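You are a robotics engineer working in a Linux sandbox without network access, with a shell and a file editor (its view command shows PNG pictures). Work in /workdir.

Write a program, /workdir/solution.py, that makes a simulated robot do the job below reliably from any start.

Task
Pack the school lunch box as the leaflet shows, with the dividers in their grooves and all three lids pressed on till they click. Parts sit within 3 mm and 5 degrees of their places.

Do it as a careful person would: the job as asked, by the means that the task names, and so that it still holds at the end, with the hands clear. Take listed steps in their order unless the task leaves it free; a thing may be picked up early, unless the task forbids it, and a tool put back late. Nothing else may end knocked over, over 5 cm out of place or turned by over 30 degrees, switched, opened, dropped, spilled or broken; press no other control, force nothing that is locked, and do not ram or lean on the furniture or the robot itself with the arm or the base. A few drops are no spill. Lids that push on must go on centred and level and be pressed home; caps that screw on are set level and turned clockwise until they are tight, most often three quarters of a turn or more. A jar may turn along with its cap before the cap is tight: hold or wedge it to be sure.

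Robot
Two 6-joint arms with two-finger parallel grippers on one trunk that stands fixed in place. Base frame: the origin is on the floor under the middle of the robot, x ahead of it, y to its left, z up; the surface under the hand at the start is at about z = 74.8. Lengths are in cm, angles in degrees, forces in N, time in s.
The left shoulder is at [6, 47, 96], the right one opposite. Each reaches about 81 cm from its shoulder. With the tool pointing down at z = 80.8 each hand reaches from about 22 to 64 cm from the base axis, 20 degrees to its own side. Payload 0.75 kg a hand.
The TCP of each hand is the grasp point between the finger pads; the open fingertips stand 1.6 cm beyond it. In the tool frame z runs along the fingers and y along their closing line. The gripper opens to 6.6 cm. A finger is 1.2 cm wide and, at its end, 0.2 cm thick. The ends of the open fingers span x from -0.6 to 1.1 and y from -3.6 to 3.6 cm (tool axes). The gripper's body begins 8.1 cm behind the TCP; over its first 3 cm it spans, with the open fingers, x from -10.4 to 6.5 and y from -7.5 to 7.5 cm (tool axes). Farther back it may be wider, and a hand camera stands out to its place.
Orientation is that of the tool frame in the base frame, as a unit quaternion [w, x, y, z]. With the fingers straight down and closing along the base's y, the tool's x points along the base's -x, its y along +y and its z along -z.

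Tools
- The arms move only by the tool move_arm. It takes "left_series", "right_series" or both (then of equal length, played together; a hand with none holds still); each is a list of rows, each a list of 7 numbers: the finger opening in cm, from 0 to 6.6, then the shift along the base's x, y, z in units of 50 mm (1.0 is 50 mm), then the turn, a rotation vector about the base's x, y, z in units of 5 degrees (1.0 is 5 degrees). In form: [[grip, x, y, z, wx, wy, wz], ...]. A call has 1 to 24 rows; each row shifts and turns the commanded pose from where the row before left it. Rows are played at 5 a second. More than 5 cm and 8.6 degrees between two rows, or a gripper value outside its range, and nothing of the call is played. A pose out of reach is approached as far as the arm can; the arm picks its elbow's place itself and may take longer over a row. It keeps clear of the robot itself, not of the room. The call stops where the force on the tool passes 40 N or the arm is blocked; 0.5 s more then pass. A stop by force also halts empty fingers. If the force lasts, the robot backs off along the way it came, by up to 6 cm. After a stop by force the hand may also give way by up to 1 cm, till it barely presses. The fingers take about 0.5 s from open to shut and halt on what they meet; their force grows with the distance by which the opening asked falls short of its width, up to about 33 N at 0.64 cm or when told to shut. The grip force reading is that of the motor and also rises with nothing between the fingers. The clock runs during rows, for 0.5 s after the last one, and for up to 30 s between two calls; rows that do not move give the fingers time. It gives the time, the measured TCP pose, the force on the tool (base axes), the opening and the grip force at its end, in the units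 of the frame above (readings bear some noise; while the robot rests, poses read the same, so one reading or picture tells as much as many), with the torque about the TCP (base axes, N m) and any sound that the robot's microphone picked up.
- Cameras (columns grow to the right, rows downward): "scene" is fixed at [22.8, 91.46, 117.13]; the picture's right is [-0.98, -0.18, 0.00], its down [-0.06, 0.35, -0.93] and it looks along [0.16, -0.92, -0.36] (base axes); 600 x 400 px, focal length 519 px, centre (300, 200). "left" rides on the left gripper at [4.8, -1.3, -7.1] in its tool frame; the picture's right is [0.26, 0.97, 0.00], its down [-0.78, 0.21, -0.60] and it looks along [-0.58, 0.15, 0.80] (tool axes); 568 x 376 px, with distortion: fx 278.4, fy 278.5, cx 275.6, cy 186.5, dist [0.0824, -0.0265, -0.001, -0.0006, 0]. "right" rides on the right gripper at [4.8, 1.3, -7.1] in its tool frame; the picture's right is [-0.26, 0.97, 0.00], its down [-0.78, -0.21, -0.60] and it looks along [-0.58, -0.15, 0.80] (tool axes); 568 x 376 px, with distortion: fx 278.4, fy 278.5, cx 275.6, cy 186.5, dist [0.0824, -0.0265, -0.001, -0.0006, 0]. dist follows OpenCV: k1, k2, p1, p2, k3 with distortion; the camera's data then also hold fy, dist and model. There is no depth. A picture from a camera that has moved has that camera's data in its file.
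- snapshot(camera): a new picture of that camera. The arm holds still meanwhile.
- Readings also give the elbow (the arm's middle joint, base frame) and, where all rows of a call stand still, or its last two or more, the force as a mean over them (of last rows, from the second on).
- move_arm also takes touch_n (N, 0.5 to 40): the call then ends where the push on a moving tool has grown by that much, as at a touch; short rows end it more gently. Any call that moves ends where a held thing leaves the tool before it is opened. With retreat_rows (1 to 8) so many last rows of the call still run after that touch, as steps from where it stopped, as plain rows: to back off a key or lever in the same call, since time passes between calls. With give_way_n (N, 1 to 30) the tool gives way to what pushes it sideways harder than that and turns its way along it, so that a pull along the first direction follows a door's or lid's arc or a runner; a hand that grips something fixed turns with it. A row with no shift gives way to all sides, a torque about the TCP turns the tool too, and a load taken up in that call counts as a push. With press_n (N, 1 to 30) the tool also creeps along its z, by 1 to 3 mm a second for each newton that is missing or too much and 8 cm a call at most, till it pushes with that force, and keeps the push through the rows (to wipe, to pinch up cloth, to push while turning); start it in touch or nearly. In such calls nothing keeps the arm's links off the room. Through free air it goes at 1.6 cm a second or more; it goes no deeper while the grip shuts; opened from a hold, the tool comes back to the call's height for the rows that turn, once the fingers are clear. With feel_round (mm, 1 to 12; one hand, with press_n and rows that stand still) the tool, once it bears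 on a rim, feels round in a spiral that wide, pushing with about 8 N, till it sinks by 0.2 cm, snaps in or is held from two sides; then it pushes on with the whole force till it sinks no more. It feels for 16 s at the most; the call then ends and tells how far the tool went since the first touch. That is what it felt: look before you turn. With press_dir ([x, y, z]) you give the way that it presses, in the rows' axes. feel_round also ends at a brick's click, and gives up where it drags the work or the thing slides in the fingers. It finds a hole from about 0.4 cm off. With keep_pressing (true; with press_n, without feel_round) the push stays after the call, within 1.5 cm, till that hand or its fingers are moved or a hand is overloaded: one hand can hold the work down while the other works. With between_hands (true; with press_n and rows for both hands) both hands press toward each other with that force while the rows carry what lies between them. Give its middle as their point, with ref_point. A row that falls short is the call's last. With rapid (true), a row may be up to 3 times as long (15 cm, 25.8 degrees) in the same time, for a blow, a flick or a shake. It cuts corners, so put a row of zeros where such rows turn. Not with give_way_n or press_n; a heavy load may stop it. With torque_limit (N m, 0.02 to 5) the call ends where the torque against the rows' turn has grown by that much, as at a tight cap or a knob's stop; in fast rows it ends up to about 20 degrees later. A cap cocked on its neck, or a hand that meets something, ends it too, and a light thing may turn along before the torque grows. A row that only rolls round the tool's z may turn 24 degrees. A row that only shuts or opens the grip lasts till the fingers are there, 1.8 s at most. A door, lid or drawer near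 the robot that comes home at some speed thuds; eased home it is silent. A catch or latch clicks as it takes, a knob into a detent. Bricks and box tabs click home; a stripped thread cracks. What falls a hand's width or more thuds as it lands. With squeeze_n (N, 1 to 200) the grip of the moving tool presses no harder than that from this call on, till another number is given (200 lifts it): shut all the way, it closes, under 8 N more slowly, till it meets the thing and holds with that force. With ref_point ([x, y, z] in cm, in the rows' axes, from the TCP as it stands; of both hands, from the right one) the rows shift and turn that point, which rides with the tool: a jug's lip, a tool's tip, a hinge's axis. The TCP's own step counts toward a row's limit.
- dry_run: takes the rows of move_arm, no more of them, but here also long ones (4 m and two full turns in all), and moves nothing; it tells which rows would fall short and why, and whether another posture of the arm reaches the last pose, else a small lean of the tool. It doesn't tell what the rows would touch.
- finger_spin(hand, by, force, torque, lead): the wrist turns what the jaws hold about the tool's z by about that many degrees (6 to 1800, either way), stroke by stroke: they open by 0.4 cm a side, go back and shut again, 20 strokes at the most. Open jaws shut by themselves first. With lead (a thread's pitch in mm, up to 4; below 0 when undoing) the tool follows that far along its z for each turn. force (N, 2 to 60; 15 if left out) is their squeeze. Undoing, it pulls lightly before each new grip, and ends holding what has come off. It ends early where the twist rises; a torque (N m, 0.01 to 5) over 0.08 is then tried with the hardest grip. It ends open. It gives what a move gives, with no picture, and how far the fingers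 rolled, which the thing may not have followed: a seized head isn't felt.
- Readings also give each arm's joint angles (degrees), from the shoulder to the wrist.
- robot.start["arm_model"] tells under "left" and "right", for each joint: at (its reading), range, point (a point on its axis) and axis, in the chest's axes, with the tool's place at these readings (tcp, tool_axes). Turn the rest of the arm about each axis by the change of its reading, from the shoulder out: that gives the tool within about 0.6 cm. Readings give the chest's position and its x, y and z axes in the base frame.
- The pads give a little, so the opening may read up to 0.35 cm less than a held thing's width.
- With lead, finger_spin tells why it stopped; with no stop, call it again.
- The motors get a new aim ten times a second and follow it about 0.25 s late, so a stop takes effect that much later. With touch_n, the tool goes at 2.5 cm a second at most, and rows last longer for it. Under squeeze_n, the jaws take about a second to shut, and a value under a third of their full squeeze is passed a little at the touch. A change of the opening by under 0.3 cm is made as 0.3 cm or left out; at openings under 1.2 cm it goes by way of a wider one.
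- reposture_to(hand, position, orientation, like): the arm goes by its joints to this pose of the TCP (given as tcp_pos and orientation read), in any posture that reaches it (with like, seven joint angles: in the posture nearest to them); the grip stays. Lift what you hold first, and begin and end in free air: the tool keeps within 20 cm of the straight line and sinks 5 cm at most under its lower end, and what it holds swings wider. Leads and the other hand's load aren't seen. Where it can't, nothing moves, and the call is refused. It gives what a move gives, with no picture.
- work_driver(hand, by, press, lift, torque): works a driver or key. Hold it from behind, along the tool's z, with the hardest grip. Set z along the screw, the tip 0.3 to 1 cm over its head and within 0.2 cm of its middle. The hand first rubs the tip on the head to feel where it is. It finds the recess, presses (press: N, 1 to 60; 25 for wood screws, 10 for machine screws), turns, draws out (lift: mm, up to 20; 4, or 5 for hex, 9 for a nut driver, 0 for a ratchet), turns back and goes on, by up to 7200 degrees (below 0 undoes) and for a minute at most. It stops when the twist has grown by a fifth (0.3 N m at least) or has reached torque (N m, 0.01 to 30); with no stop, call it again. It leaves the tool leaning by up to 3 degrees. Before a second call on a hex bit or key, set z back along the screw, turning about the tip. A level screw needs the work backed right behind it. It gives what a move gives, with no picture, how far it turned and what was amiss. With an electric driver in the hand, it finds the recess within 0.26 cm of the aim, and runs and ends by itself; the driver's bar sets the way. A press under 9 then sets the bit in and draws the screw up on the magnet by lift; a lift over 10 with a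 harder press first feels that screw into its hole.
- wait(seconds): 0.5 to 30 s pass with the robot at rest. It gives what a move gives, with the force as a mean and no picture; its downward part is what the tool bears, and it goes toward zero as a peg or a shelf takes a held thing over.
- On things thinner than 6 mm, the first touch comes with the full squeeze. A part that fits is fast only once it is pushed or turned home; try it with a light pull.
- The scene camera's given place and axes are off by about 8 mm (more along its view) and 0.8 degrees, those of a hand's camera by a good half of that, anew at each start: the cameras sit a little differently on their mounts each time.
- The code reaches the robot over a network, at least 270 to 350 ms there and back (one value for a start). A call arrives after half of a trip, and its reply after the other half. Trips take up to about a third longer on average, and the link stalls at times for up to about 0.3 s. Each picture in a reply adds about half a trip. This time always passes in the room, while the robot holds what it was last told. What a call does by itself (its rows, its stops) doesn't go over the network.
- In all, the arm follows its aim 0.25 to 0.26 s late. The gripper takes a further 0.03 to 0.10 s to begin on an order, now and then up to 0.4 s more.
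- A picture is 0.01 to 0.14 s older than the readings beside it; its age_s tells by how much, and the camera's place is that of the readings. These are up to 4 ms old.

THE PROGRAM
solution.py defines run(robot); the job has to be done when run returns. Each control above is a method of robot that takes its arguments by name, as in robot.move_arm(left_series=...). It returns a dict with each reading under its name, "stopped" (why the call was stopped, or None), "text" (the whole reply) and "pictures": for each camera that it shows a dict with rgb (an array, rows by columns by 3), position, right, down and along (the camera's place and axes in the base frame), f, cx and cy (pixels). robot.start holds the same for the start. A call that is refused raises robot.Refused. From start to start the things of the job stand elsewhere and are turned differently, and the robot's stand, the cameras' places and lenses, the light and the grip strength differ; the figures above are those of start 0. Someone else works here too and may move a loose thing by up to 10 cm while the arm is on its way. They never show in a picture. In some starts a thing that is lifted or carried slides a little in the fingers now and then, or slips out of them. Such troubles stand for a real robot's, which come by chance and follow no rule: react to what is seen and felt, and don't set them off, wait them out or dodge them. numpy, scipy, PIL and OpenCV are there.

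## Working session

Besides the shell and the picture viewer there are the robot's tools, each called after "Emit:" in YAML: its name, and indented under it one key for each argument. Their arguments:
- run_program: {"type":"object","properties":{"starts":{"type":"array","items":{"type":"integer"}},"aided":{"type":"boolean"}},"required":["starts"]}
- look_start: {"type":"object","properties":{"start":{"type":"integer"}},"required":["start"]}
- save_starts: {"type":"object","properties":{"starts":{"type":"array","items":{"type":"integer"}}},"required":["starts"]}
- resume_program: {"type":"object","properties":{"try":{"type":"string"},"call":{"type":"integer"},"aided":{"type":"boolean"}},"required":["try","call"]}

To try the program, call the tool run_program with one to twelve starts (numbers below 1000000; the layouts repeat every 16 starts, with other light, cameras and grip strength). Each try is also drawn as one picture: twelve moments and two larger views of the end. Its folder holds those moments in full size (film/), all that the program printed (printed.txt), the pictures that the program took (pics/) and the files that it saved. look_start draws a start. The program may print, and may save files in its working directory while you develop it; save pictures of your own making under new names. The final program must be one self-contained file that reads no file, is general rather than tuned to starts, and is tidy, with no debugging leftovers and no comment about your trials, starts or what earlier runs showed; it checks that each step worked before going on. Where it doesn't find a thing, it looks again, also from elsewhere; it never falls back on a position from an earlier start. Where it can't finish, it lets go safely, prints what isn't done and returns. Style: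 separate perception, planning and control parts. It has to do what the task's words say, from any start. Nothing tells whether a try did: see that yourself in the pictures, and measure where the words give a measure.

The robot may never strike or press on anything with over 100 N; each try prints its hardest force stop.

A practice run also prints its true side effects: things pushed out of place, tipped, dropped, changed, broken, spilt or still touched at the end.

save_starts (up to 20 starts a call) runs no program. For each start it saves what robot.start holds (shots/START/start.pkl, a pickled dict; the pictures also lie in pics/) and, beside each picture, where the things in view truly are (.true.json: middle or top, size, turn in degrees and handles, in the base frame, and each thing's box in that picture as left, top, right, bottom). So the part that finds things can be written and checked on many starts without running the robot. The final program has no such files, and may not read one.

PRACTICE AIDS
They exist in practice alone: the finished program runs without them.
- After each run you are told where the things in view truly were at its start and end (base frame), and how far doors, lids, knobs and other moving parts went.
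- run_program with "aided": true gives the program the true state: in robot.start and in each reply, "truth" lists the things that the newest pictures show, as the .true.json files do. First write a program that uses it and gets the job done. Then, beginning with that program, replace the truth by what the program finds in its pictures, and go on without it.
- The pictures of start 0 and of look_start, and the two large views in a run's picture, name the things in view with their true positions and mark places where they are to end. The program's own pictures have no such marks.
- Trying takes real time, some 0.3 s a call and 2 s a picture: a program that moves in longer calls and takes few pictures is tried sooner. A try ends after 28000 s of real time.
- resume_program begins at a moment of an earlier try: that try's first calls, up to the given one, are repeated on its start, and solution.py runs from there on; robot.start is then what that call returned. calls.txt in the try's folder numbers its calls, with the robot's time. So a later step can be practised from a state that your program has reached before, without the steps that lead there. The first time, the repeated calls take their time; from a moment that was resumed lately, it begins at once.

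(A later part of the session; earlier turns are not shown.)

```bash
cd /workdir && cat src/d_pictures.py src/e_things.py
```

```text
# =============================================================================
# Perception: fitting outlines to pictures
# =============================================================================
class Colour:
    """A soft test of hue, saturation and brightness: each rises, holds and falls over four values."""

    def __init__(self, hue, saturation, brightness):
        self.limits = [hue] + [tuple(limits) + (300, 301)[:4 - len(limits)] for limits in (saturation, brightness)]

    def __call__(self, hsv):
        middle = np.mean(self.limits[0])
        hue = wrap(hsv[..., 0] - middle) + middle
        hue, saturation, brightness = [np.interp(value, limits, [0, 1, 1, 0]) for value, limits
                                       in zip((hue, hsv[..., 1], hsv[..., 2]), self.limits)]
        return np.maximum(hue, np.interp(hsv[..., 1], [0.05, 0.12], [1, 0])) * saturation * brightness


class Picture:
    """A picture with its lens model."""

    def __init__(self, data):
        self.data = data
        self.rgb = np.asarray(data["rgb"])[..., :3].astype(np.float32)
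        self.size = np.array(self.rgb.shape[1::-1])
        self.focal = np.array([data["f"], data.get("fy", data["f"])], float)
        self.centre = np.array([data["cx"], data["cy"]], float) - 0.5
        self.lens = np.array(data.get("dist", np.zeros(5)), float)
        u, _, vt = np.linalg.svd(np.stack([data["right"], data["down"], data["along"]], 1))
        self.given = pose(data["position"], u @ vt)
        smooth = cv2.GaussianBlur(self.rgb, (0, 0), 0.8)
        self.hsv, self.tones = cv2.cvtColor(smooth, cv2.COLOR_RGB2HSV), np.sqrt(smooth)
        self.masks = {}

    def pixels(self, points):
        """Where points in the camera's frame show."""
        flat = points[..., :2] / np.maximum(points[..., 2:], 0.05)
        x, y = flat[..., 0], flat[..., 1]
        k1, k2, p1, p2, _ = self.lens
        r2 = np.minimum(x * x + y * y, 2.5)
        gain = 1 + k1 * r2 + k2 * r2 * r2
        bent = np.stack([x * gain + 2 * p1 * x * y + p2 * (r2 + 2 * x * x),
                         y * gain + 2 * p2 * x * y + p1 * (r2 + 2 * y * y)], -1)
        return bent * self.focal + self.centre

    def rays(self, pixels):
        """Directions in the camera's frame, of unit depth."""
        flat = (np.asarray(pixels, float) - self.centre) / self.focal
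        depth = np.ones_like(flat[..., :1])
        for _ in range(4):
            flat = flat + (pixels - self.pixels(np.concatenate([flat, depth], -1))) / self.focal / 1.04
        return np.concatenate([flat, depth], -1)

    def inside(self, pixels, margin=3):
        return ((pixels > margin) & (pixels < self.size - 1 - margin)).all(-1)

    def mask(self, colour):
        if colour not in self.masks:
            self.masks[colour] = colour(self.hsv).astype(np.float32)
        return self.masks[colour]


def sample(image, pixels):
    """An image's values between its pixels."""
    spots = pixels.reshape(len(pixels), -1, 2).astype(np.float32)
    values = cv2.remap(image, spots[..., 0], spots[..., 1], cv2.INTER_LINEAR, borderMode=cv2.BORDER_REPLICATE)
    return values.reshape(pixels.shape[:-1] + image.shape[2:])


def hidden(rays, depths, screens):
    """Which rays meet a screen before that depth. A screen is (the camera's pose in its frame, solids)."""
    result = np.zeros(rays.shape[:-1], bool)
    for camera, solids in screens:
        directions = rays @ camera[:3, :3].T
        for solid in solids:
            result |= solid.entry(camera[:3, 3], directions) < depths
    return result


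def silhouette(picture, solids, seen, spacing=4.0):
    """Evenly spaced points on the solids' outlines, and the outlines' directions there."""
    points, tangents = [np.zeros((0, 3))], [np.zeros((0, 3))]
    for solid in solids:
        corners = apply(seen, solid.corners)
        flat = corners[:, :2] / np.maximum(corners[:, 2:], 0.5)
        order = cv2.convexHull(flat.astype(np.float32), returnPoints=False).ravel()
        a, b = order, np.roll(order, -1)
        ahead = (corners[a, 2] > 0.5) & (corners[b, 2] > 0.5)
        if not ahead.any():
            continue
        a, b = a[ahead], b[ahead]
        lengths = np.linalg.norm(flat[a] - flat[b], axis=1) * picture.focal[0]
        ends = np.cumsum(lengths)
        at = np.arange(spacing / 2, min(ends[-1], 2e4), spacing)
        edge = np.searchsorted(ends, at)
        share = 1 - (ends[edge] - at) / lengths[edge]
        a, b = a[edge], b[edge]
        share = share * corners[a, 2] / (share * corners[a, 2] + (1 - share) * corners[b, 2])
        tangents.append(solid.corners[b] - solid.corners[a])
        points.append(solid.corners[a] + share[:, None] * tangents[-1])
    return np.vstack(points), np.vstack(tangents)


def in_view(picture, points, tangents, solids, seen, screens, margin=3):
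    """Those outline points that nothing hides, with their pixels and outward normals."""
    ahead = apply(seen, points)
    pixels = picture.pixels(ahead)
    along = picture.pixels(apply(seen, points + 1e-3 * tangents)) - pixels
    normals = np.c_[along[:, 1], -along[:, 0]] / (np.linalg.norm(along, axis=1, keepdims=True) + 1e-12)
    keep = np.flatnonzero(picture.inside(pixels, margin))
    beyond = picture.rays(pixels[keep, None] + normals[keep, None] * np.array([[0.7], [3.0]]))
    keep = keep[~hidden(beyond, np.inf, [(inverse(seen), solids)]).any(1)]
    around = picture.rays(pixels[keep, None] + 4 * np.array([[1, 0], [-1, 0], [0, 1], [0, -1]]))
    keep = keep[~hidden(around, ahead[keep, 2:] - 0.15, screens).any(1)]
    return points[keep], pixels[keep], normals[keep]


def find_edges(picture, colour, pixels, normals, reach):
    """How far along each normal the colour ends, to a fraction of a pixel; nan where it doesn't."""
    offsets = np.arange(-reach - 3, reach + 3.01)
    line = pixels[:, None] + normals[:, None] * offsets[:, None]
    like, tones = sample(picture.mask(colour), line), sample(picture.tones, line)
    inner, outer = np.maximum(like[:, :-6], like[:, 1:-5]), np.minimum(like[:, 6:], like[:, 5:-1])
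    step = np.linalg.norm(tones[:, 1:-5] + tones[:, 2:-4] - tones[:, 5:-1] - tones[:, 4:-2], axis=-1) / 2
    score = step / (step + 1.2) * np.sqrt(inner) * (1 - 0.65 * outer)
    best = np.argmax(score * (1 - 0.35 * np.abs(offsets[3:-3]) / reach), 1)
    edge = offsets[3:-3][best]
    across = np.arange(-3, 3.01, 0.5)
    beside = np.c_[-normals[:, 1], normals[:, 0]][:, None, None] * np.array([[-1.2], [0], [1.2]])
    for _ in range(2):
        line = pixels[:, None] + normals[:, None] * (edge[:, None] + across)[..., None]
        shades = sample(picture.rgb, line[:, :, None] + beside).mean(2)
        near, far = shades[:, 1:4].mean(1, keepdims=True), shades[:, -4:-1].mean(1, keepdims=True)
        cover = ((shades - far) * (near - far)).sum(-1) / (((near - far) ** 2).sum(-1) + 1e-6)
        edge = edge + np.clip(np.clip(cover, 0, 1)[:, 2:-2].sum(1) / 2 - 2.25, -1, 1)
    return np.where(score[np.arange(len(best)), best] > 0.25, edge, np.nan)


def edge_slopes(picture, seen, points, normals):
    """How far outline points move along their normals for a step of the pose."""
    pixels = picture.pixels(apply(seen, points))
    moved = [picture.pixels(apply(seen @ nudge(1e-3 * step), points)) for step in np.eye(6)]
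    return np.stack([((other - pixels) * normals).sum(1) * 1e3 for other in moved], 1)


class Fit:
    """The pose, in the camera's frame, at which outlines best lie on the edges of their colours.

    outlines(pose) lists a colour, points, pixels and normals for each part in view."""

    def __init__(self, picture, outlines, guess, spread):
        self.pose, self.expected, self.matched = guess, 0, 0
        self.information, self.pull = np.zeros((6, 6)), np.zeros(6)
        parts = outlines(guess)
        if sum(len(part[1]) for part in parts) < 8:
            return
        slopes = np.vstack([edge_slopes(picture, guess, points, normals) for _, points, _, normals in parts])
        widest = 2.5 * np.sqrt(np.percentile(((slopes @ spread) * slopes).sum(1), 80))
        prior = np.linalg.inv(spread)
        for reach in [r for r in (36, 26, 18, 12, 8) if r < 1.4 * widest] + [6, 4, 3, 3]:
            self.refine(picture, parts, reach, prior, step_of(inverse(guess) @ self.pose))
            parts = outlines(self.pose)

    def refine(self, picture, parts, reach, prior, so_far):
        self.expected, self.matched = sum(len(part[1]) for part in parts), 0
        if self.expected < 8:
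            return
        edges = np.concatenate([find_edges(picture, colour, pixels, normals, reach)
                                for colour, _, pixels, normals in parts])
        slopes = np.vstack([edge_slopes(picture, self.pose, points, normals) for _, points, _, normals in parts])
        slopes, edges = slopes[np.isfinite(edges)], edges[np.isfinite(edges)]
        step, scale = np.zeros(6), max(reach / 4, 0.75)
        for tolerance in np.array([3, 3, 1, 1, 1, 1]) * scale:
            weights = 0.3 / scale ** 2 / (1 + ((edges - slopes @ step) / tolerance) ** 2) ** 2
            self.information = slopes.T @ (slopes * weights[:, None])
            step = np.linalg.solve(self.information + prior, slopes.T @ (weights * edges) - prior @ so_far)
        misses = edges - slopes @ step
        self.pose, self.pull = self.pose @ nudge(step), slopes.T @ (weights * misses)
        self.matched = int((np.abs(misses) < 1.5).sum())

    @property
    def share(self):
        return self.matched / max(self.expected, 1)

    def measurement(self, guess):
        """Rows and values of unit noise that measure the step from a guess to the true pose."""
        values, vectors = np.linalg.eigh(self.information)
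        roots, vectors = np.sqrt(values[values > 1e-4]), vectors[:, values > 1e-4]
        rows = (vectors * roots).T
        return rows, rows @ step_of(inverse(guess) @ self.pose) + vectors.T @ self.pull / roots


# =============================================================================
# Perception: what the things and the grippers look like
# =============================================================================
TABLE = 74.8
BOX_FLOOR = 0.33
MAT_HEIGHT = 1.2
MAT_HALF = (14.5, 13.5)
POT_LID_SEAT = 4.47

TEAL = Colour((150, 165, 198, 207), (0.12, 0.28), (8, 20))
PALE_TEAL = Colour((150, 165, 205, 215), (0.08, 0.18), (8, 20))
BLUE = Colour((194, 203, 228, 240), (0.15, 0.35), (20, 40))
PURPLE = Colour((232, 248, 300, 325), (0.1, 0.3), (8, 20))
YELLOW = Colour((34, 43, 64, 72), (0.15, 0.35), (25, 50))
GREEN = Colour((56, 64, 105, 130), (0.15, 0.35), (15, 30))
ORANGE = Colour((12, 20, 50, 58), (0.35, 0.65), (40, 110))
CREAM = Colour((15, 28, 66, 80), (-1, 0, 0.35, 0.6), (70, 150))
BROWN = Colour((-50, -35, 18, 28), (0.12, 0.3), (0, 5, 130, 230))
WOOD = Colour((8, 16, 38, 46), (0.25, 0.4), (15, 30))
GREY = Colour((-200, -190, 190, 200), (-1, 0, 0.2, 0.38), (10, 25))
BLACK = Colour((-200, -190, 190, 200), (-1, 0, 1, 2), (-1, 0, 70, 130))


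def pale_on_blue(hsv):
    """A soft test for thin marks that are paler than the blue round them."""
    white = hsv[..., 2] * (1 - hsv[..., 1])
    ground = cv2.morphologyEx(white, cv2.MORPH_OPEN, np.ones((9, 9)))
    return np.interp((white - ground) / (ground + 10), [0.1, 0.3], [0, 1]) * BLUE(hsv)


class Kind:
    """A kind of thing. Its frame stands on the middle of its foot; fingers close along its y.

    It looks the same after a turn by its period, and a round thing has the period 0.
    In the shade of the box other parts of it may be better to go by."""

    def __init__(self, name, period, looks, body=None, in_shade=None, soft=False):
        self.name, self.period, self.looks, self.soft = name, period, looks, soft
        self.body = body or [solid for _, solids in looks for solid in solids]
        self.shaded = Kind(name, period, in_shade, self.body) if in_shade else self
        self.wire = np.vstack([solid.wire() for solid in self.body])
        self.height = self.wire[:, 2].max()
        self.radius = np.linalg.norm(self.wire[:, :2], axis=1).max()
        self.foot = self.wire[self.wire[:, 2] < 0.3]


@functools.lru_cache(maxsize=None)
def squashed(kind, millimetres):
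    """A soft kind as it looks between the fingers."""
    scale = np.array([1, min(millimetres / 20 / kind.wire[:, 1].max(), 1), 1])
    return Kind(kind.name, kind.period, [(colour, [Solid(solid.corners * scale) for solid in solids])
                                         for colour, solids in kind.looks])


def oval(radius, half_height, centre, lowest):
    """The profile of an ellipsoid, from a latitude up."""
    angles = np.linspace(lowest, 88, int((90 - lowest) / 12) + 2) * DEG
    return list(zip(radius * np.cos(angles), centre + half_height * np.sin(angles)))


def pot_kinds(name, colour):
    """A snack pot, its lid, and the two as one."""
    cup = lathe((2.15, 0), (2.3, 0.15), (2.53, 4.0))
    collar = lathe((2.67, 3.95), (2.77, 4.1), (2.56, 4.9), (2.46, 5.0))
    lid, lid_on = [lathe((2.83, z), (2.85, z + 1.09), (2.74, z + 1.2)) for z in (0, POT_LID_SEAT)]
    return (Kind(f"{name} pot", 0, [(colour, [cup, collar])]), Kind(f"{name} pot lid", 0, [(colour, [lid])]),
            Kind(f"closed {name} pot", 0, [(colour, [cup, collar, lid_on])]))


BOX = Kind("lunch box", 180, [(TEAL, [Solid(oblong(7.8, 10.8, 4.6, 0.6), oblong(7.8, 10.8, 0.3, 0.6),
                                            oblong(7.6, 10.6, 0, 0.6)), slab(8.2, 11.2, 3.45, 3.75, 0.1)])],
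           [block((s * 7.5, s * 7.8), (-10.8, 10.8), (0, 4.6)) for s in (1, -1)]
           + [block((-7.8, 7.8), (s * 10.5, s * 10.8), (0, 4.6)) for s in (1, -1)]
           + [block((s * 7.8, s * 8.2), (-11.2, 11.2), (3.45, 3.75)) for s in (1, -1)]
           + [block((-8.2, 8.2), (s * 10.8, s * 11.2), (3.45, 3.75)) for s in (1, -1)])
MAT = Kind("mat", 180, [(GREY, [slab(*MAT_HALF, 0, MAT_HEIGHT, 1.0, 0.1)])])
LONG_DIVIDER = Kind("long divider", 360, [(GREEN, [slab(7.45, 0.15, 0, 4.1), block((-0.5, 0.5), (0, 0.65), (0, 3.9))])])
SHORT_DIVIDER = Kind("short divider", 180, [(ORANGE, [slab(3.3, 0.15, 0, 4.1)])])
FREEZER_BLOCK = Kind("freezer block", 180, [(BLUE, [slab(6.8, 2.7, 0, 1.55, 0.5, 0.25)])], in_shade=[
    (pale_on_blue, [block((x - 0.18, x + 0.18), (-2, 2), (1.55, 1.6)) for x in 1.3 * np.arange(-4, 5)]),
    (BLUE, [slab(6.8, 2.7, 1.05, 1.55, 0.5, 0.24)])])
SANDWICH = Kind("sandwich", 180, [(CREAM, [slab(3.1, 2.6, 0, 2.7, 0.3, 0.1)])], soft=True)
PURPLE_POT, PURPLE_LID, CLOSED_PURPLE_POT = pot_kinds("purple", PURPLE)
YELLOW_POT, YELLOW_LID, CLOSED_YELLOW_POT = pot_kinds("yellow", YELLOW)
MUFFIN = Kind("muffin", 0, [(BROWN, [lathe((1.85, 0), (2.55, 2.8)), lathe((2.4, 2.55), *oval(2.7, 1.7, 2.95, 0))])],
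              soft=True)
SATSUMA = Kind("satsuma", 0, [(ORANGE, [lathe(*oval(2.7, 2.25, 1.9, -57.5))])], soft=True)
BOX_LID = Kind("box lid", 180, [(GREEN, [slab(4.0, 0.75, 3.0, 5.0, 0.3, 0.15)]),
                                (PALE_TEAL, [slab(11.15, 8.15, 0, 3.0, 0.15)])])

DIVIDERS = (LONG_DIVIDER, SHORT_DIVIDER)
LIDS = (PURPLE_LID, YELLOW_LID, BOX_LID)

FINGERTIP = np.array([0.45, 0.0, 1.6])


@functools.lru_cache(maxsize=None)
def finger_solids(millimetres):
    blade = [(0.96, 0, 1.6), (-0.07, 0, 1.6), (0.96, 0.07, 1.6), (-0.07, 0.07, 1.6),
             (-2.39, 0.59, -5.5), (2.45, 0.5, -5.5), (2.1, 2.35, -3.9), (-1.9, 2.35, -3.9)]
    root = list(itertools.product((-2, 3.05), (0.1, 2.9), (-5.15, -7.5))) + [(2.1, 2.9, -4.3), (2.1, 0.1, -4.3)]
    return [Solid((np.array(part) + Y * millimetres / 20) * [1, sign, 1]) for part in (blade, root) for sign in (1, -1)]


def fingers(opening):
    return finger_solids(int(round(opening * 10)))


PALM = [block((-3.2, 3), (-7.6, 7.6), (-10.2, -8.1)), block((3, 6.5), (-2.8, 2.8), (-9.5, -7.1)),
        block((-11.5, -3), (-3.5, 3.5), (-14, -9.9)), block((-3.5, 3), (-3, 3), (-22, -10))]


def finger_edges(opening):
    """Points on those edges of the fingers that the hand's own camera sees sharply, and their directions."""
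    corners = np.array([(0.96, 0, 1.6), (-0.07, 0, 1.6), (-1.57, 0.38, -3), (0.96, 0.07, 1.6), (1.91, 1.96, -3)])
    points, tangents = [], []
    for sign in (1, -1):
        placed = (corners + Y * opening / 2) * [1, sign, 1]
        for a, b, shares in [(0, 1, np.linspace(0.25, 0.75, 8)), (1, 2, np.linspace(0.05, 0.8, 24)),
                             (4, 3, np.linspace(0.45, 0.95, 20))]:
            points += [placed[a] + share * (placed[b] - placed[a]) for share in shares]
            tangents += [sign * (placed[a] - placed[b])] * len(shares)
    return np.array(points), np.array(tangents)
```

```bash
cd /workdir && cat src/f_scene.py
```

```text
# =============================================================================
# Perception: finding things and keeping track of them
# =============================================================================
class Thing(Frame):
    """One of the things; sightings counts the pictures that showed it where it is believed to be."""

    def __init__(self, belief, kind):
        super().__init__(belief, None, np.eye(4), np.zeros(6))
        self.kind, self.sightings = kind, 0

    @property
    def place(self):
        return self.pose[:3, 3]

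    @property
    def middle(self):
        return apply(self.pose, Z * self.kind.height / 2)


class View:
    """A picture, and the frame of the camera that took it."""

    def __init__(self, scene, picture, camera):
        self.scene, self.picture, self.camera = scene, picture, camera

    def screens(self, without=None):
        """The grippers and things that may hide something."""
        bodies = [(hand.tool.pose, fingers(hand.opening) + (PALM if hand.camera is not self.camera else []))
                  for hand in self.scene.hands.values()]
        bodies += [(thing.pose, thing.kind.body) for thing in self.scene.known() if thing is not without]
        return [(inverse(at) @ self.camera.pose, solids) for at, solids in bodies]

    def outlines(self, kind, screens):
        """The function that gives a kind's visible outlines for a pose in the camera's frame."""
        def parts(seen):
            found = [(colour, *in_view(self.picture, *silhouette(self.picture, solids, seen), solids, seen, screens))
                     for colour, solids in kind.looks]
            return [part for part in found if len(part[1])]
        return parts

    def fit(self, kind, guess, spread, screens):
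        """Fit a kind near a pose in the room, and note how much of its outline was in view."""
        fit = Fit(self.picture, self.outlines(kind, screens), inverse(self.camera.pose) @ guess, spread)
        whole = sum(len(silhouette(self.picture, solids, fit.pose)[0]) for _, solids in kind.looks[-1:])
        fit.visible = fit.expected / max(whole / len(kind.looks[-1][1]) ** 0.8, 1)
        return fit

    def support(self, kind, yaw, places, bare):
        """How well the picture bears out a kind's outline, at each of some places close together."""
        picture, to_camera = self.picture, inverse(self.camera.pose)
        seen = to_camera @ flat_pose(*places.mean(0), yaw)
        shifts = (places - places.mean(0)) @ to_camera[:3, :3].T
        score = np.zeros(len(places))
        for colour, solids in kind.looks:
            spacing = solids[0].radius * picture.focal[0] / max(seen[2, 3], 5) / 8
            points, tangents = silhouette(picture, solids, seen, spacing)
            points, _, normals = in_view(picture, points, tangents, solids, seen, [], margin=-150)
            if len(points) < 8:
                continue
            pixels = picture.pixels(apply(seen, points) + shifts[:, None])
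            clear = picture.inside(pixels) * sample(bare, pixels)
            for reach in (2.5, max(grid_step(kind) * picture.focal[0] / seen[2, 3], 4)):
                inner, outer = pixels - reach * normals, pixels + reach * normals
                step = np.linalg.norm(sample(picture.tones, inner) - sample(picture.tones, outer), axis=-1)
                like = sample(picture.mask(colour), inner) * (1 - 0.65 * sample(picture.mask(colour), outer))
                score += (clear * like * step / (step + 1.5)).mean(1) / 2 / len(kind.looks)
        return score

    def guesses(self, kind, around, radius, yaws):
        """The few flat poses within a radius at which a kind most likely stands."""
        picture, scene, step = self.picture, self.scene, grid_step(kind)
        offsets = np.array(list(itertools.product(np.arange(-radius, radius, step), repeat=2)))
        spots = around[:2] + offsets[np.linalg.norm(offsets, axis=1) < radius]
        places = np.c_[spots, scene.ground(kind, spots)]
        colour, solids = kind.looks[0]
        ahead = apply(inverse(self.camera.pose), places + Z * solids[0].middle[2])
        pixels = picture.pixels(ahead)
        likely = picture.inside(pixels) & (ahead[:, 2] > 3) & (places[:, 0] < scene.far_edge)
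        likely &= sample(cv2.blur(picture.mask(colour), (15, 15)), pixels[None])[0] > 0.1
        places = places[likely]
        grid = np.stack(np.meshgrid(*[np.arange(0, size, 4) for size in picture.size]), -1)
        bare = ~hidden(picture.rays(grid), np.inf, self.screens()[:2])
        bare = cv2.resize(bare.astype(np.float32), tuple(picture.size.tolist()))
        cells = np.unique(places[:, :2] // (10 * step), axis=0, return_inverse=True)[1].ravel()
        scored = [np.zeros((0, 5))]
        for cell, yaw in itertools.product(np.unique(cells), yaws):
            group = places[cells == cell]
            scored.append(np.c_[group, np.full(len(group), yaw), self.support(kind, yaw, group, bare)])
        scored, best = np.vstack(scored), []
        while len(scored) and len(best) < 5 and scored[:, 4].max() > 0.12:
            best.append(scored[np.argmax(scored[:, 4])])
            apart = np.linalg.norm(scored[:, :2] - best[-1][:2], axis=1) > 3.5 * step
            scored = scored[apart | (np.abs(wrap(scored[:, 3] - best[-1][3], 180)) > 50)]
        return [flat_pose(*row[:4]) for row in best]


def grid_step(kind):
    return max(0.6, kind.radius / 12)


class TableMap:
    """The table from above as the pictures show it: wood counts for one, grey for minus one."""
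    CELL = 0.5

    def __init__(self):
        self.xs, self.ys = np.arange(10, 85, self.CELL), np.arange(-70, 80, self.CELL)
        self.points = np.stack(np.meshgrid(self.xs, self.ys, [TABLE + 0.8], indexing="ij"), -1)[:, :, 0]
        self.votes, self.weights = np.zeros((2, len(self.xs), len(self.ys)))

    def add(self, view):
        picture, ahead = view.picture, apply(inverse(view.camera.pose), self.points)
        pixels = picture.pixels(ahead)
        clear = picture.inside(pixels) & (ahead[..., 2] > 5)
        clear &= ~hidden(ahead / np.maximum(ahead[..., 2:], 1), ahead[..., 2], view.screens())
        weights = clear * ((view.camera.pose[2, 3] - TABLE) / np.linalg.norm(ahead, axis=-1)) ** 6
        self.votes += weights * sample(picture.mask(WOOD) - picture.mask(GREY), pixels)
        self.weights += weights

    @property
    def wood(self):
        return (self.votes / (self.weights + 0.02)).astype(np.float32)

    def mat(self, side_of, sign):
        """The pose of the grey oblong on one side of a place, and how well wood surrounds it, up to 2."""
        offsets = np.arange(-40, 41) * self.CELL
        grid = np.stack(np.meshgrid(offsets, offsets, indexing="ij"), -1)
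        allowed = (np.abs(self.xs - side_of[0])[:, None] < 20) & (np.abs(sign * (self.ys - side_of[1]) - 35) < 15)
        found = []
        for yaw in np.arange(-8, 8.1, 1.0):
            beyond = (np.abs(grid @ about_z(yaw)[:2, :2]) - MAT_HALF).max(-1)
            outer, inner = np.interp(beyond, [0, 0.4, 3], [0, 1, 0]), np.interp(beyond, [-3, -0.4, 0], [0.05, 1, 0])
            pattern = (outer / outer.sum() - inner / inner.sum()).astype(np.float32)
            scores = cv2.filter2D(self.wood, -1, pattern, borderType=cv2.BORDER_CONSTANT) * allowed
            row, column = np.unravel_index(np.argmax(scores), scores.shape)
            found.append((flat_pose(self.xs[row], self.ys[column], TABLE, yaw), scores[row, column]))
        return max(found, key=lambda entry: entry[1])

    def near_edge(self, mats):
        """The x at which the wood begins in front of the mats."""
        corners = np.vstack([apply(mat.pose, MAT.foot) for mat in mats])
        span = (self.ys > corners[:, 1].min()) & (self.ys < corners[:, 1].max())
        profile = self.votes[:, span].sum(1) / (self.weights[:, span].sum(1) + 1e-3)
        rises = np.correlate(profile, np.repeat([-1, 1], 5), "same") * (self.xs < corners[:, 0].min())
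        return self.xs[np.argmax(rises)] if rises.max() > 2.5 else corners[:, 0].min()


class Scene:
    """Everything that is known about the hands and the things."""
    FLAT = np.array([0.6, 0.6, 0.04, 0.2, 0.2, 5.0])
    LEANING = np.array([0.6, 0.6, 0.3, 4.0, 4.0, 6.0])
    IN_GRIP = np.array([0.3, 0.08, 0.3, 1.0, 5.0, 1.0])

    def __init__(self, kinds):
        self.belief = Belief()
        self.hands = {side: Hand(self.belief, side) for side in SIDES}
        self.box = Thing(self.belief, BOX)
        self.mats = [Thing(self.belief, MAT) for _ in range(2)]
        self.parts = [Thing(self.belief, kind) for kind in kinds]
        self.things = [self.box] + self.parts
        self.near_edge, self.far_edge = 0.0, 85.0

    def known(self):
        """The loose things whose places are known."""
        return [thing for thing in self.things if thing.sightings]

    def packed(self):
        return [thing for thing in self.known() if thing.parent and not self.holder(thing)]

    def holder(self, thing):
        return next((hand for hand in self.hands.values() if hand.held is thing), None)

    def free_sides(self):
        return [side for side, hand in self.hands.items() if not hand.held]

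    def settle_mats(self, table_map):
        """Take the two mats and the room to work in from a map; False if it doesn't show them well."""
        found = [table_map.mat(self.box.place, sign) for sign in (1, -1)]
        if min(score for _, score in found) < 0.8:
            return False
        for mat, (at, _) in zip(self.mats, found):
            mat.local, mat.sightings = at, 1
        self.near_edge = table_map.near_edge(self.mats)
        self.far_edge = max(apply(mat.pose, MAT.foot)[:, 0].max() for mat in self.mats) + 3
        return True

    def ground(self, kind, spots):
        """The height at which a thing would stand at each spot."""
        heights = np.full(len(spots), TABLE)
        bases = [(mat, MAT_HALF, MAT_HEIGHT) for mat in self.mats]
        bases += [(self.box, (7.5, 10.5), BOX.height if kind is BOX_LID else BOX_FLOOR)]
        bases += [(part, (7.5, 3.0), BOX_FLOOR + part.kind.height) for part in self.packed() if part.kind is FREEZER_BLOCK]
        for base, half, height in bases:
            if base.sightings and base.kind is not kind:
                inside = np.abs(apply(inverse(base.pose), np.c_[spots, heights])[:, :2]) < half
                heights[inside.all(1)] = TABLE + height
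        return heights

    def rests(self, kind, near):
        """The ways a thing may rest near a pose, flat or leaning on a mat's edge: (pose, sigmas)."""
        spot, yaw = near[:2, 3], yaw_of(near)
        heights = set(self.ground(kind, spot + 0.7 * np.array([[0, 0], [1, 0], [-1, 0], [0, 1], [0, -1]])))
        ways = [(flat_pose(*spot, height, yaw), self.FLAT) for height in heights]
        if kind is not BOX and np.linalg.norm(spot - self.box.place[:2]) < 11:
            ways += [(flat_pose(*spot, max(heights), yaw), self.LEANING)]
        for mat in [mat for mat in self.mats if mat.sightings]:
            local = apply(inverse(mat.pose), near[:3, 3])[:2]
            beyond = np.abs(local) - MAT_HALF
            outward = mat.pose[:3, np.argmax(beyond)] * np.sign(local[np.argmax(beyond)])
            extent = (kind.foot @ about_z(yaw).T @ outward).max()
            if -0.8 < beyond.max() < extent + 0.8:
                angle = np.arctan2(MAT_HEIGHT, max(beyond.max(), 0.3) + extent)
                rotation = turn(np.cross(Z, outward) * angle / DEG) @ about_z(yaw)
                ways.append((pose((*spot, TABLE + extent * np.sin(angle)), rotation), self.LEANING))
        return ways

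    def absorb(self, view, frame, fit, floor, slack=None):
        """Take in a fit. Where it is too surprising, the frame has moved within its slack."""
        rows, values = fit.measurement(inverse(view.camera.pose) @ frame.pose)
        noise = np.eye(len(values)) + rows @ np.diag(np.square(floor)) @ rows.T
        rows = rows @ self.belief.relative(frame, view.camera)
        if slack is not None and self.belief.surprise(rows, values, noise) > 20:
            self.belief.doubt(frame, slack)
        self.belief.update(rows, values, noise)

    @staticmethod
    def floor(kind):
        """How far a fit may be off, whatever the number of its points."""
        return [0.03, 0.03, 0.05] + [1.2 / kind.radius] * 3 if kind.period else [0.04, 0.04, 0.08, 1.0, 1.0, 1.0]

    def appearance(self, thing):
        holder = self.holder(thing)
        if holder and thing.kind.soft:
            return squashed(thing.kind, int(holder.opening * 10 + 1))
        return thing.kind.shaded if thing.parent and not holder else thing.kind

    def track(self, view, thing):
        """Whether the picture shows a thing about where it is believed to be; None if it can't tell."""
        screens, kind = view.screens(thing), self.appearance(thing)
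        slacks = [self.IN_GRIP] if self.holder(thing) else [self.FLAT] + [self.LEANING] * bool(thing.parent)
        spread = self.belief.spread(thing, view.camera) + np.diag([0.06, 0.06, 0.06, 0.3, 0.3, 0.3]) ** 2
        fit, needed = view.fit(kind, thing.pose, spread, screens), slacks[0]
        if fit.expected < (20 if fit.visible > 0.2 else 55):
            return None
        for slack, enough in zip(slacks, (0.8, 0.6)):
            if fit.share < enough:
                wider = view.fit(kind, thing.pose, spread + np.diag(slack) ** 2, screens)
                if wider.matched > fit.matched / enough + 4:
                    fit, needed = wider, slack
        if fit.share < 0.55:
            return False if fit.visible > 0.45 and fit.share < 0.45 else None
        self.absorb(view, thing, fit, self.floor(kind), needed)
        thing.sightings += 1
        return True

    def blur(self, view, at):
        """How unsure the camera's own pose makes a pose in the room."""
        rows = view.camera.sensitivity(at)
        return rows @ self.belief.covariance @ rows.T + np.diag([0.1, 0.1, 0.1, 0.3, 0.3, 0.3]) ** 2

    def weigh(self, view, kind, near, screens, visible):
        """Convincing fits of the ways to rest near a pose: (merit, kind, fit, resting pose, its sigmas)."""
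        found = []
        for rest, sigmas in self.rests(kind, near):
            for turned in [rest] + [rest @ flat_pose(0, 0, 0, 180)] * (kind.period == 360):
                blur = self.blur(view, turned)
                fit = view.fit(kind, turned, blur + np.diag(sigmas) ** 2, screens)
                step = step_of(inverse(turned) @ view.camera.pose @ fit.pose)
                strain = step @ np.linalg.solve(blur + np.diag(sigmas * [3, 3, 1, 1, 1, 3]) ** 2, step)
                merit = fit.share - 0.01 * strain - 0.02 * (sigmas is self.LEANING)
                if fit.visible > visible and fit.expected > 20 and merit > 0.68:
                    found.append((merit + 0.1 * min(fit.visible, 1), kind, fit, turned, sigmas))
        return found

    def candidates(self, view, kind, around, radius):
        yaws = np.arange(0, 180, 60 / kind.radius) if kind.period else [0]
        if kind is BOX:
            yaws = np.arange(-40, 41, 8)
        screens, found = view.screens(), []
        wide = np.diag(self.FLAT * [1, 1, 4, 10, 10, 1] * grid_step(kind) / 0.6) ** 2
        for guess in view.guesses(kind, around, radius, yaws):
            rough = view.fit(kind, guess, self.blur(view, guess) + wide, screens)
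            if rough.share > 0.35:
                found += self.weigh(view, kind, view.camera.pose @ rough.pose, screens, 0.5)
        return found

    def adopt(self, view, thing, candidate):
        _, kind, fit, rest, sigmas = candidate
        self.belief.reset(thing, None, rest, sigmas * [3, 3, 1, 1, 1, 3 * bool(kind.period)])
        self.absorb(view, thing, fit, self.floor(kind))

    def search(self, view, things, around, radius):
        """Look for things that have no known place; the best fits that don't overlap win."""
        found = [candidate for kind in dict.fromkeys(thing.kind for thing in things)
                 for candidate in self.candidates(view, kind, around, radius)]
        for candidate in sorted(found, key=lambda entry: -entry[0]):
            thing = next((thing for thing in things if thing.kind is candidate[1] and not thing.sightings), None)
            if thing and not self.taken(thing.kind, candidate[3]):
                self.adopt(view, thing, candidate)
                thing.sightings = 1

    def reconsider(self, view, thing):
        """From close by, decide anew which way round a thing is and whether it leans; True if it was seen."""
        found = []
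        if thing.kind.period == 360 or len(self.rests(thing.kind, thing.pose)) > 1:
            found = self.weigh(view, thing.kind, thing.pose, view.screens(thing), 0.3)
        if found:
            self.adopt(view, thing, max(found, key=lambda entry: entry[0]))
        return bool(found)

    def follow(self, view, thing):
        """Track a thing, and look round it if it has been moved; None if the picture can't tell."""
        seen = self.track(view, thing)
        if seen is False and not self.holder(thing) and not thing.parent:
            sightings, thing.sightings = thing.sightings, 0
            self.search(view, [thing], thing.place, 13)
            seen = bool(thing.sightings)
            thing.sightings = thing.sightings or sightings
        return seen

    def taken(self, kind, at):
        """Whether a known thing already fills the room that a thing at this pose would need."""
        for other in self.known():
            if kind is BOX and other.parent or kind is BOX_LID and (other.parent or other is self.box):
                continue
            points = apply(inverse(other.pose) @ at, kind.wire * 0.8 + Z * 0.1 * kind.height)
            middles = np.linalg.norm(apply(at, Z * kind.height / 2) - other.middle)
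            if middles < 1.5 or any((solid.distance(points) < 0).any() for solid in other.kind.body):
                return True
        return False

    def locate_fingers(self, hand, pictures):
        """Fit the open fingers: they alone stay dark in pictures from different places."""
        picture = Picture({**pictures[0].data, "rgb": np.sort([picture.rgb for picture in pictures], 0)[-2]})
        points, tangents = finger_edges(hand.opening)
        spread = self.belief.spread(hand.tool, hand.camera) + np.diag([0.15, 0.15, 0.15, 0.1, 0.1, 0.1]) ** 2
        fit = Fit(picture, lambda seen: [(BLACK, *in_view(picture, points, tangents, [], seen, []))],
                  inverse(hand.camera.local), spread)
        if fit.share > 0.6:
            self.absorb(View(self, picture, hand.camera), hand.tool, fit, [0.01, 0.01, 0.02, 0.03, 0.03, 0.03])
        return fit.share > 0.6
```

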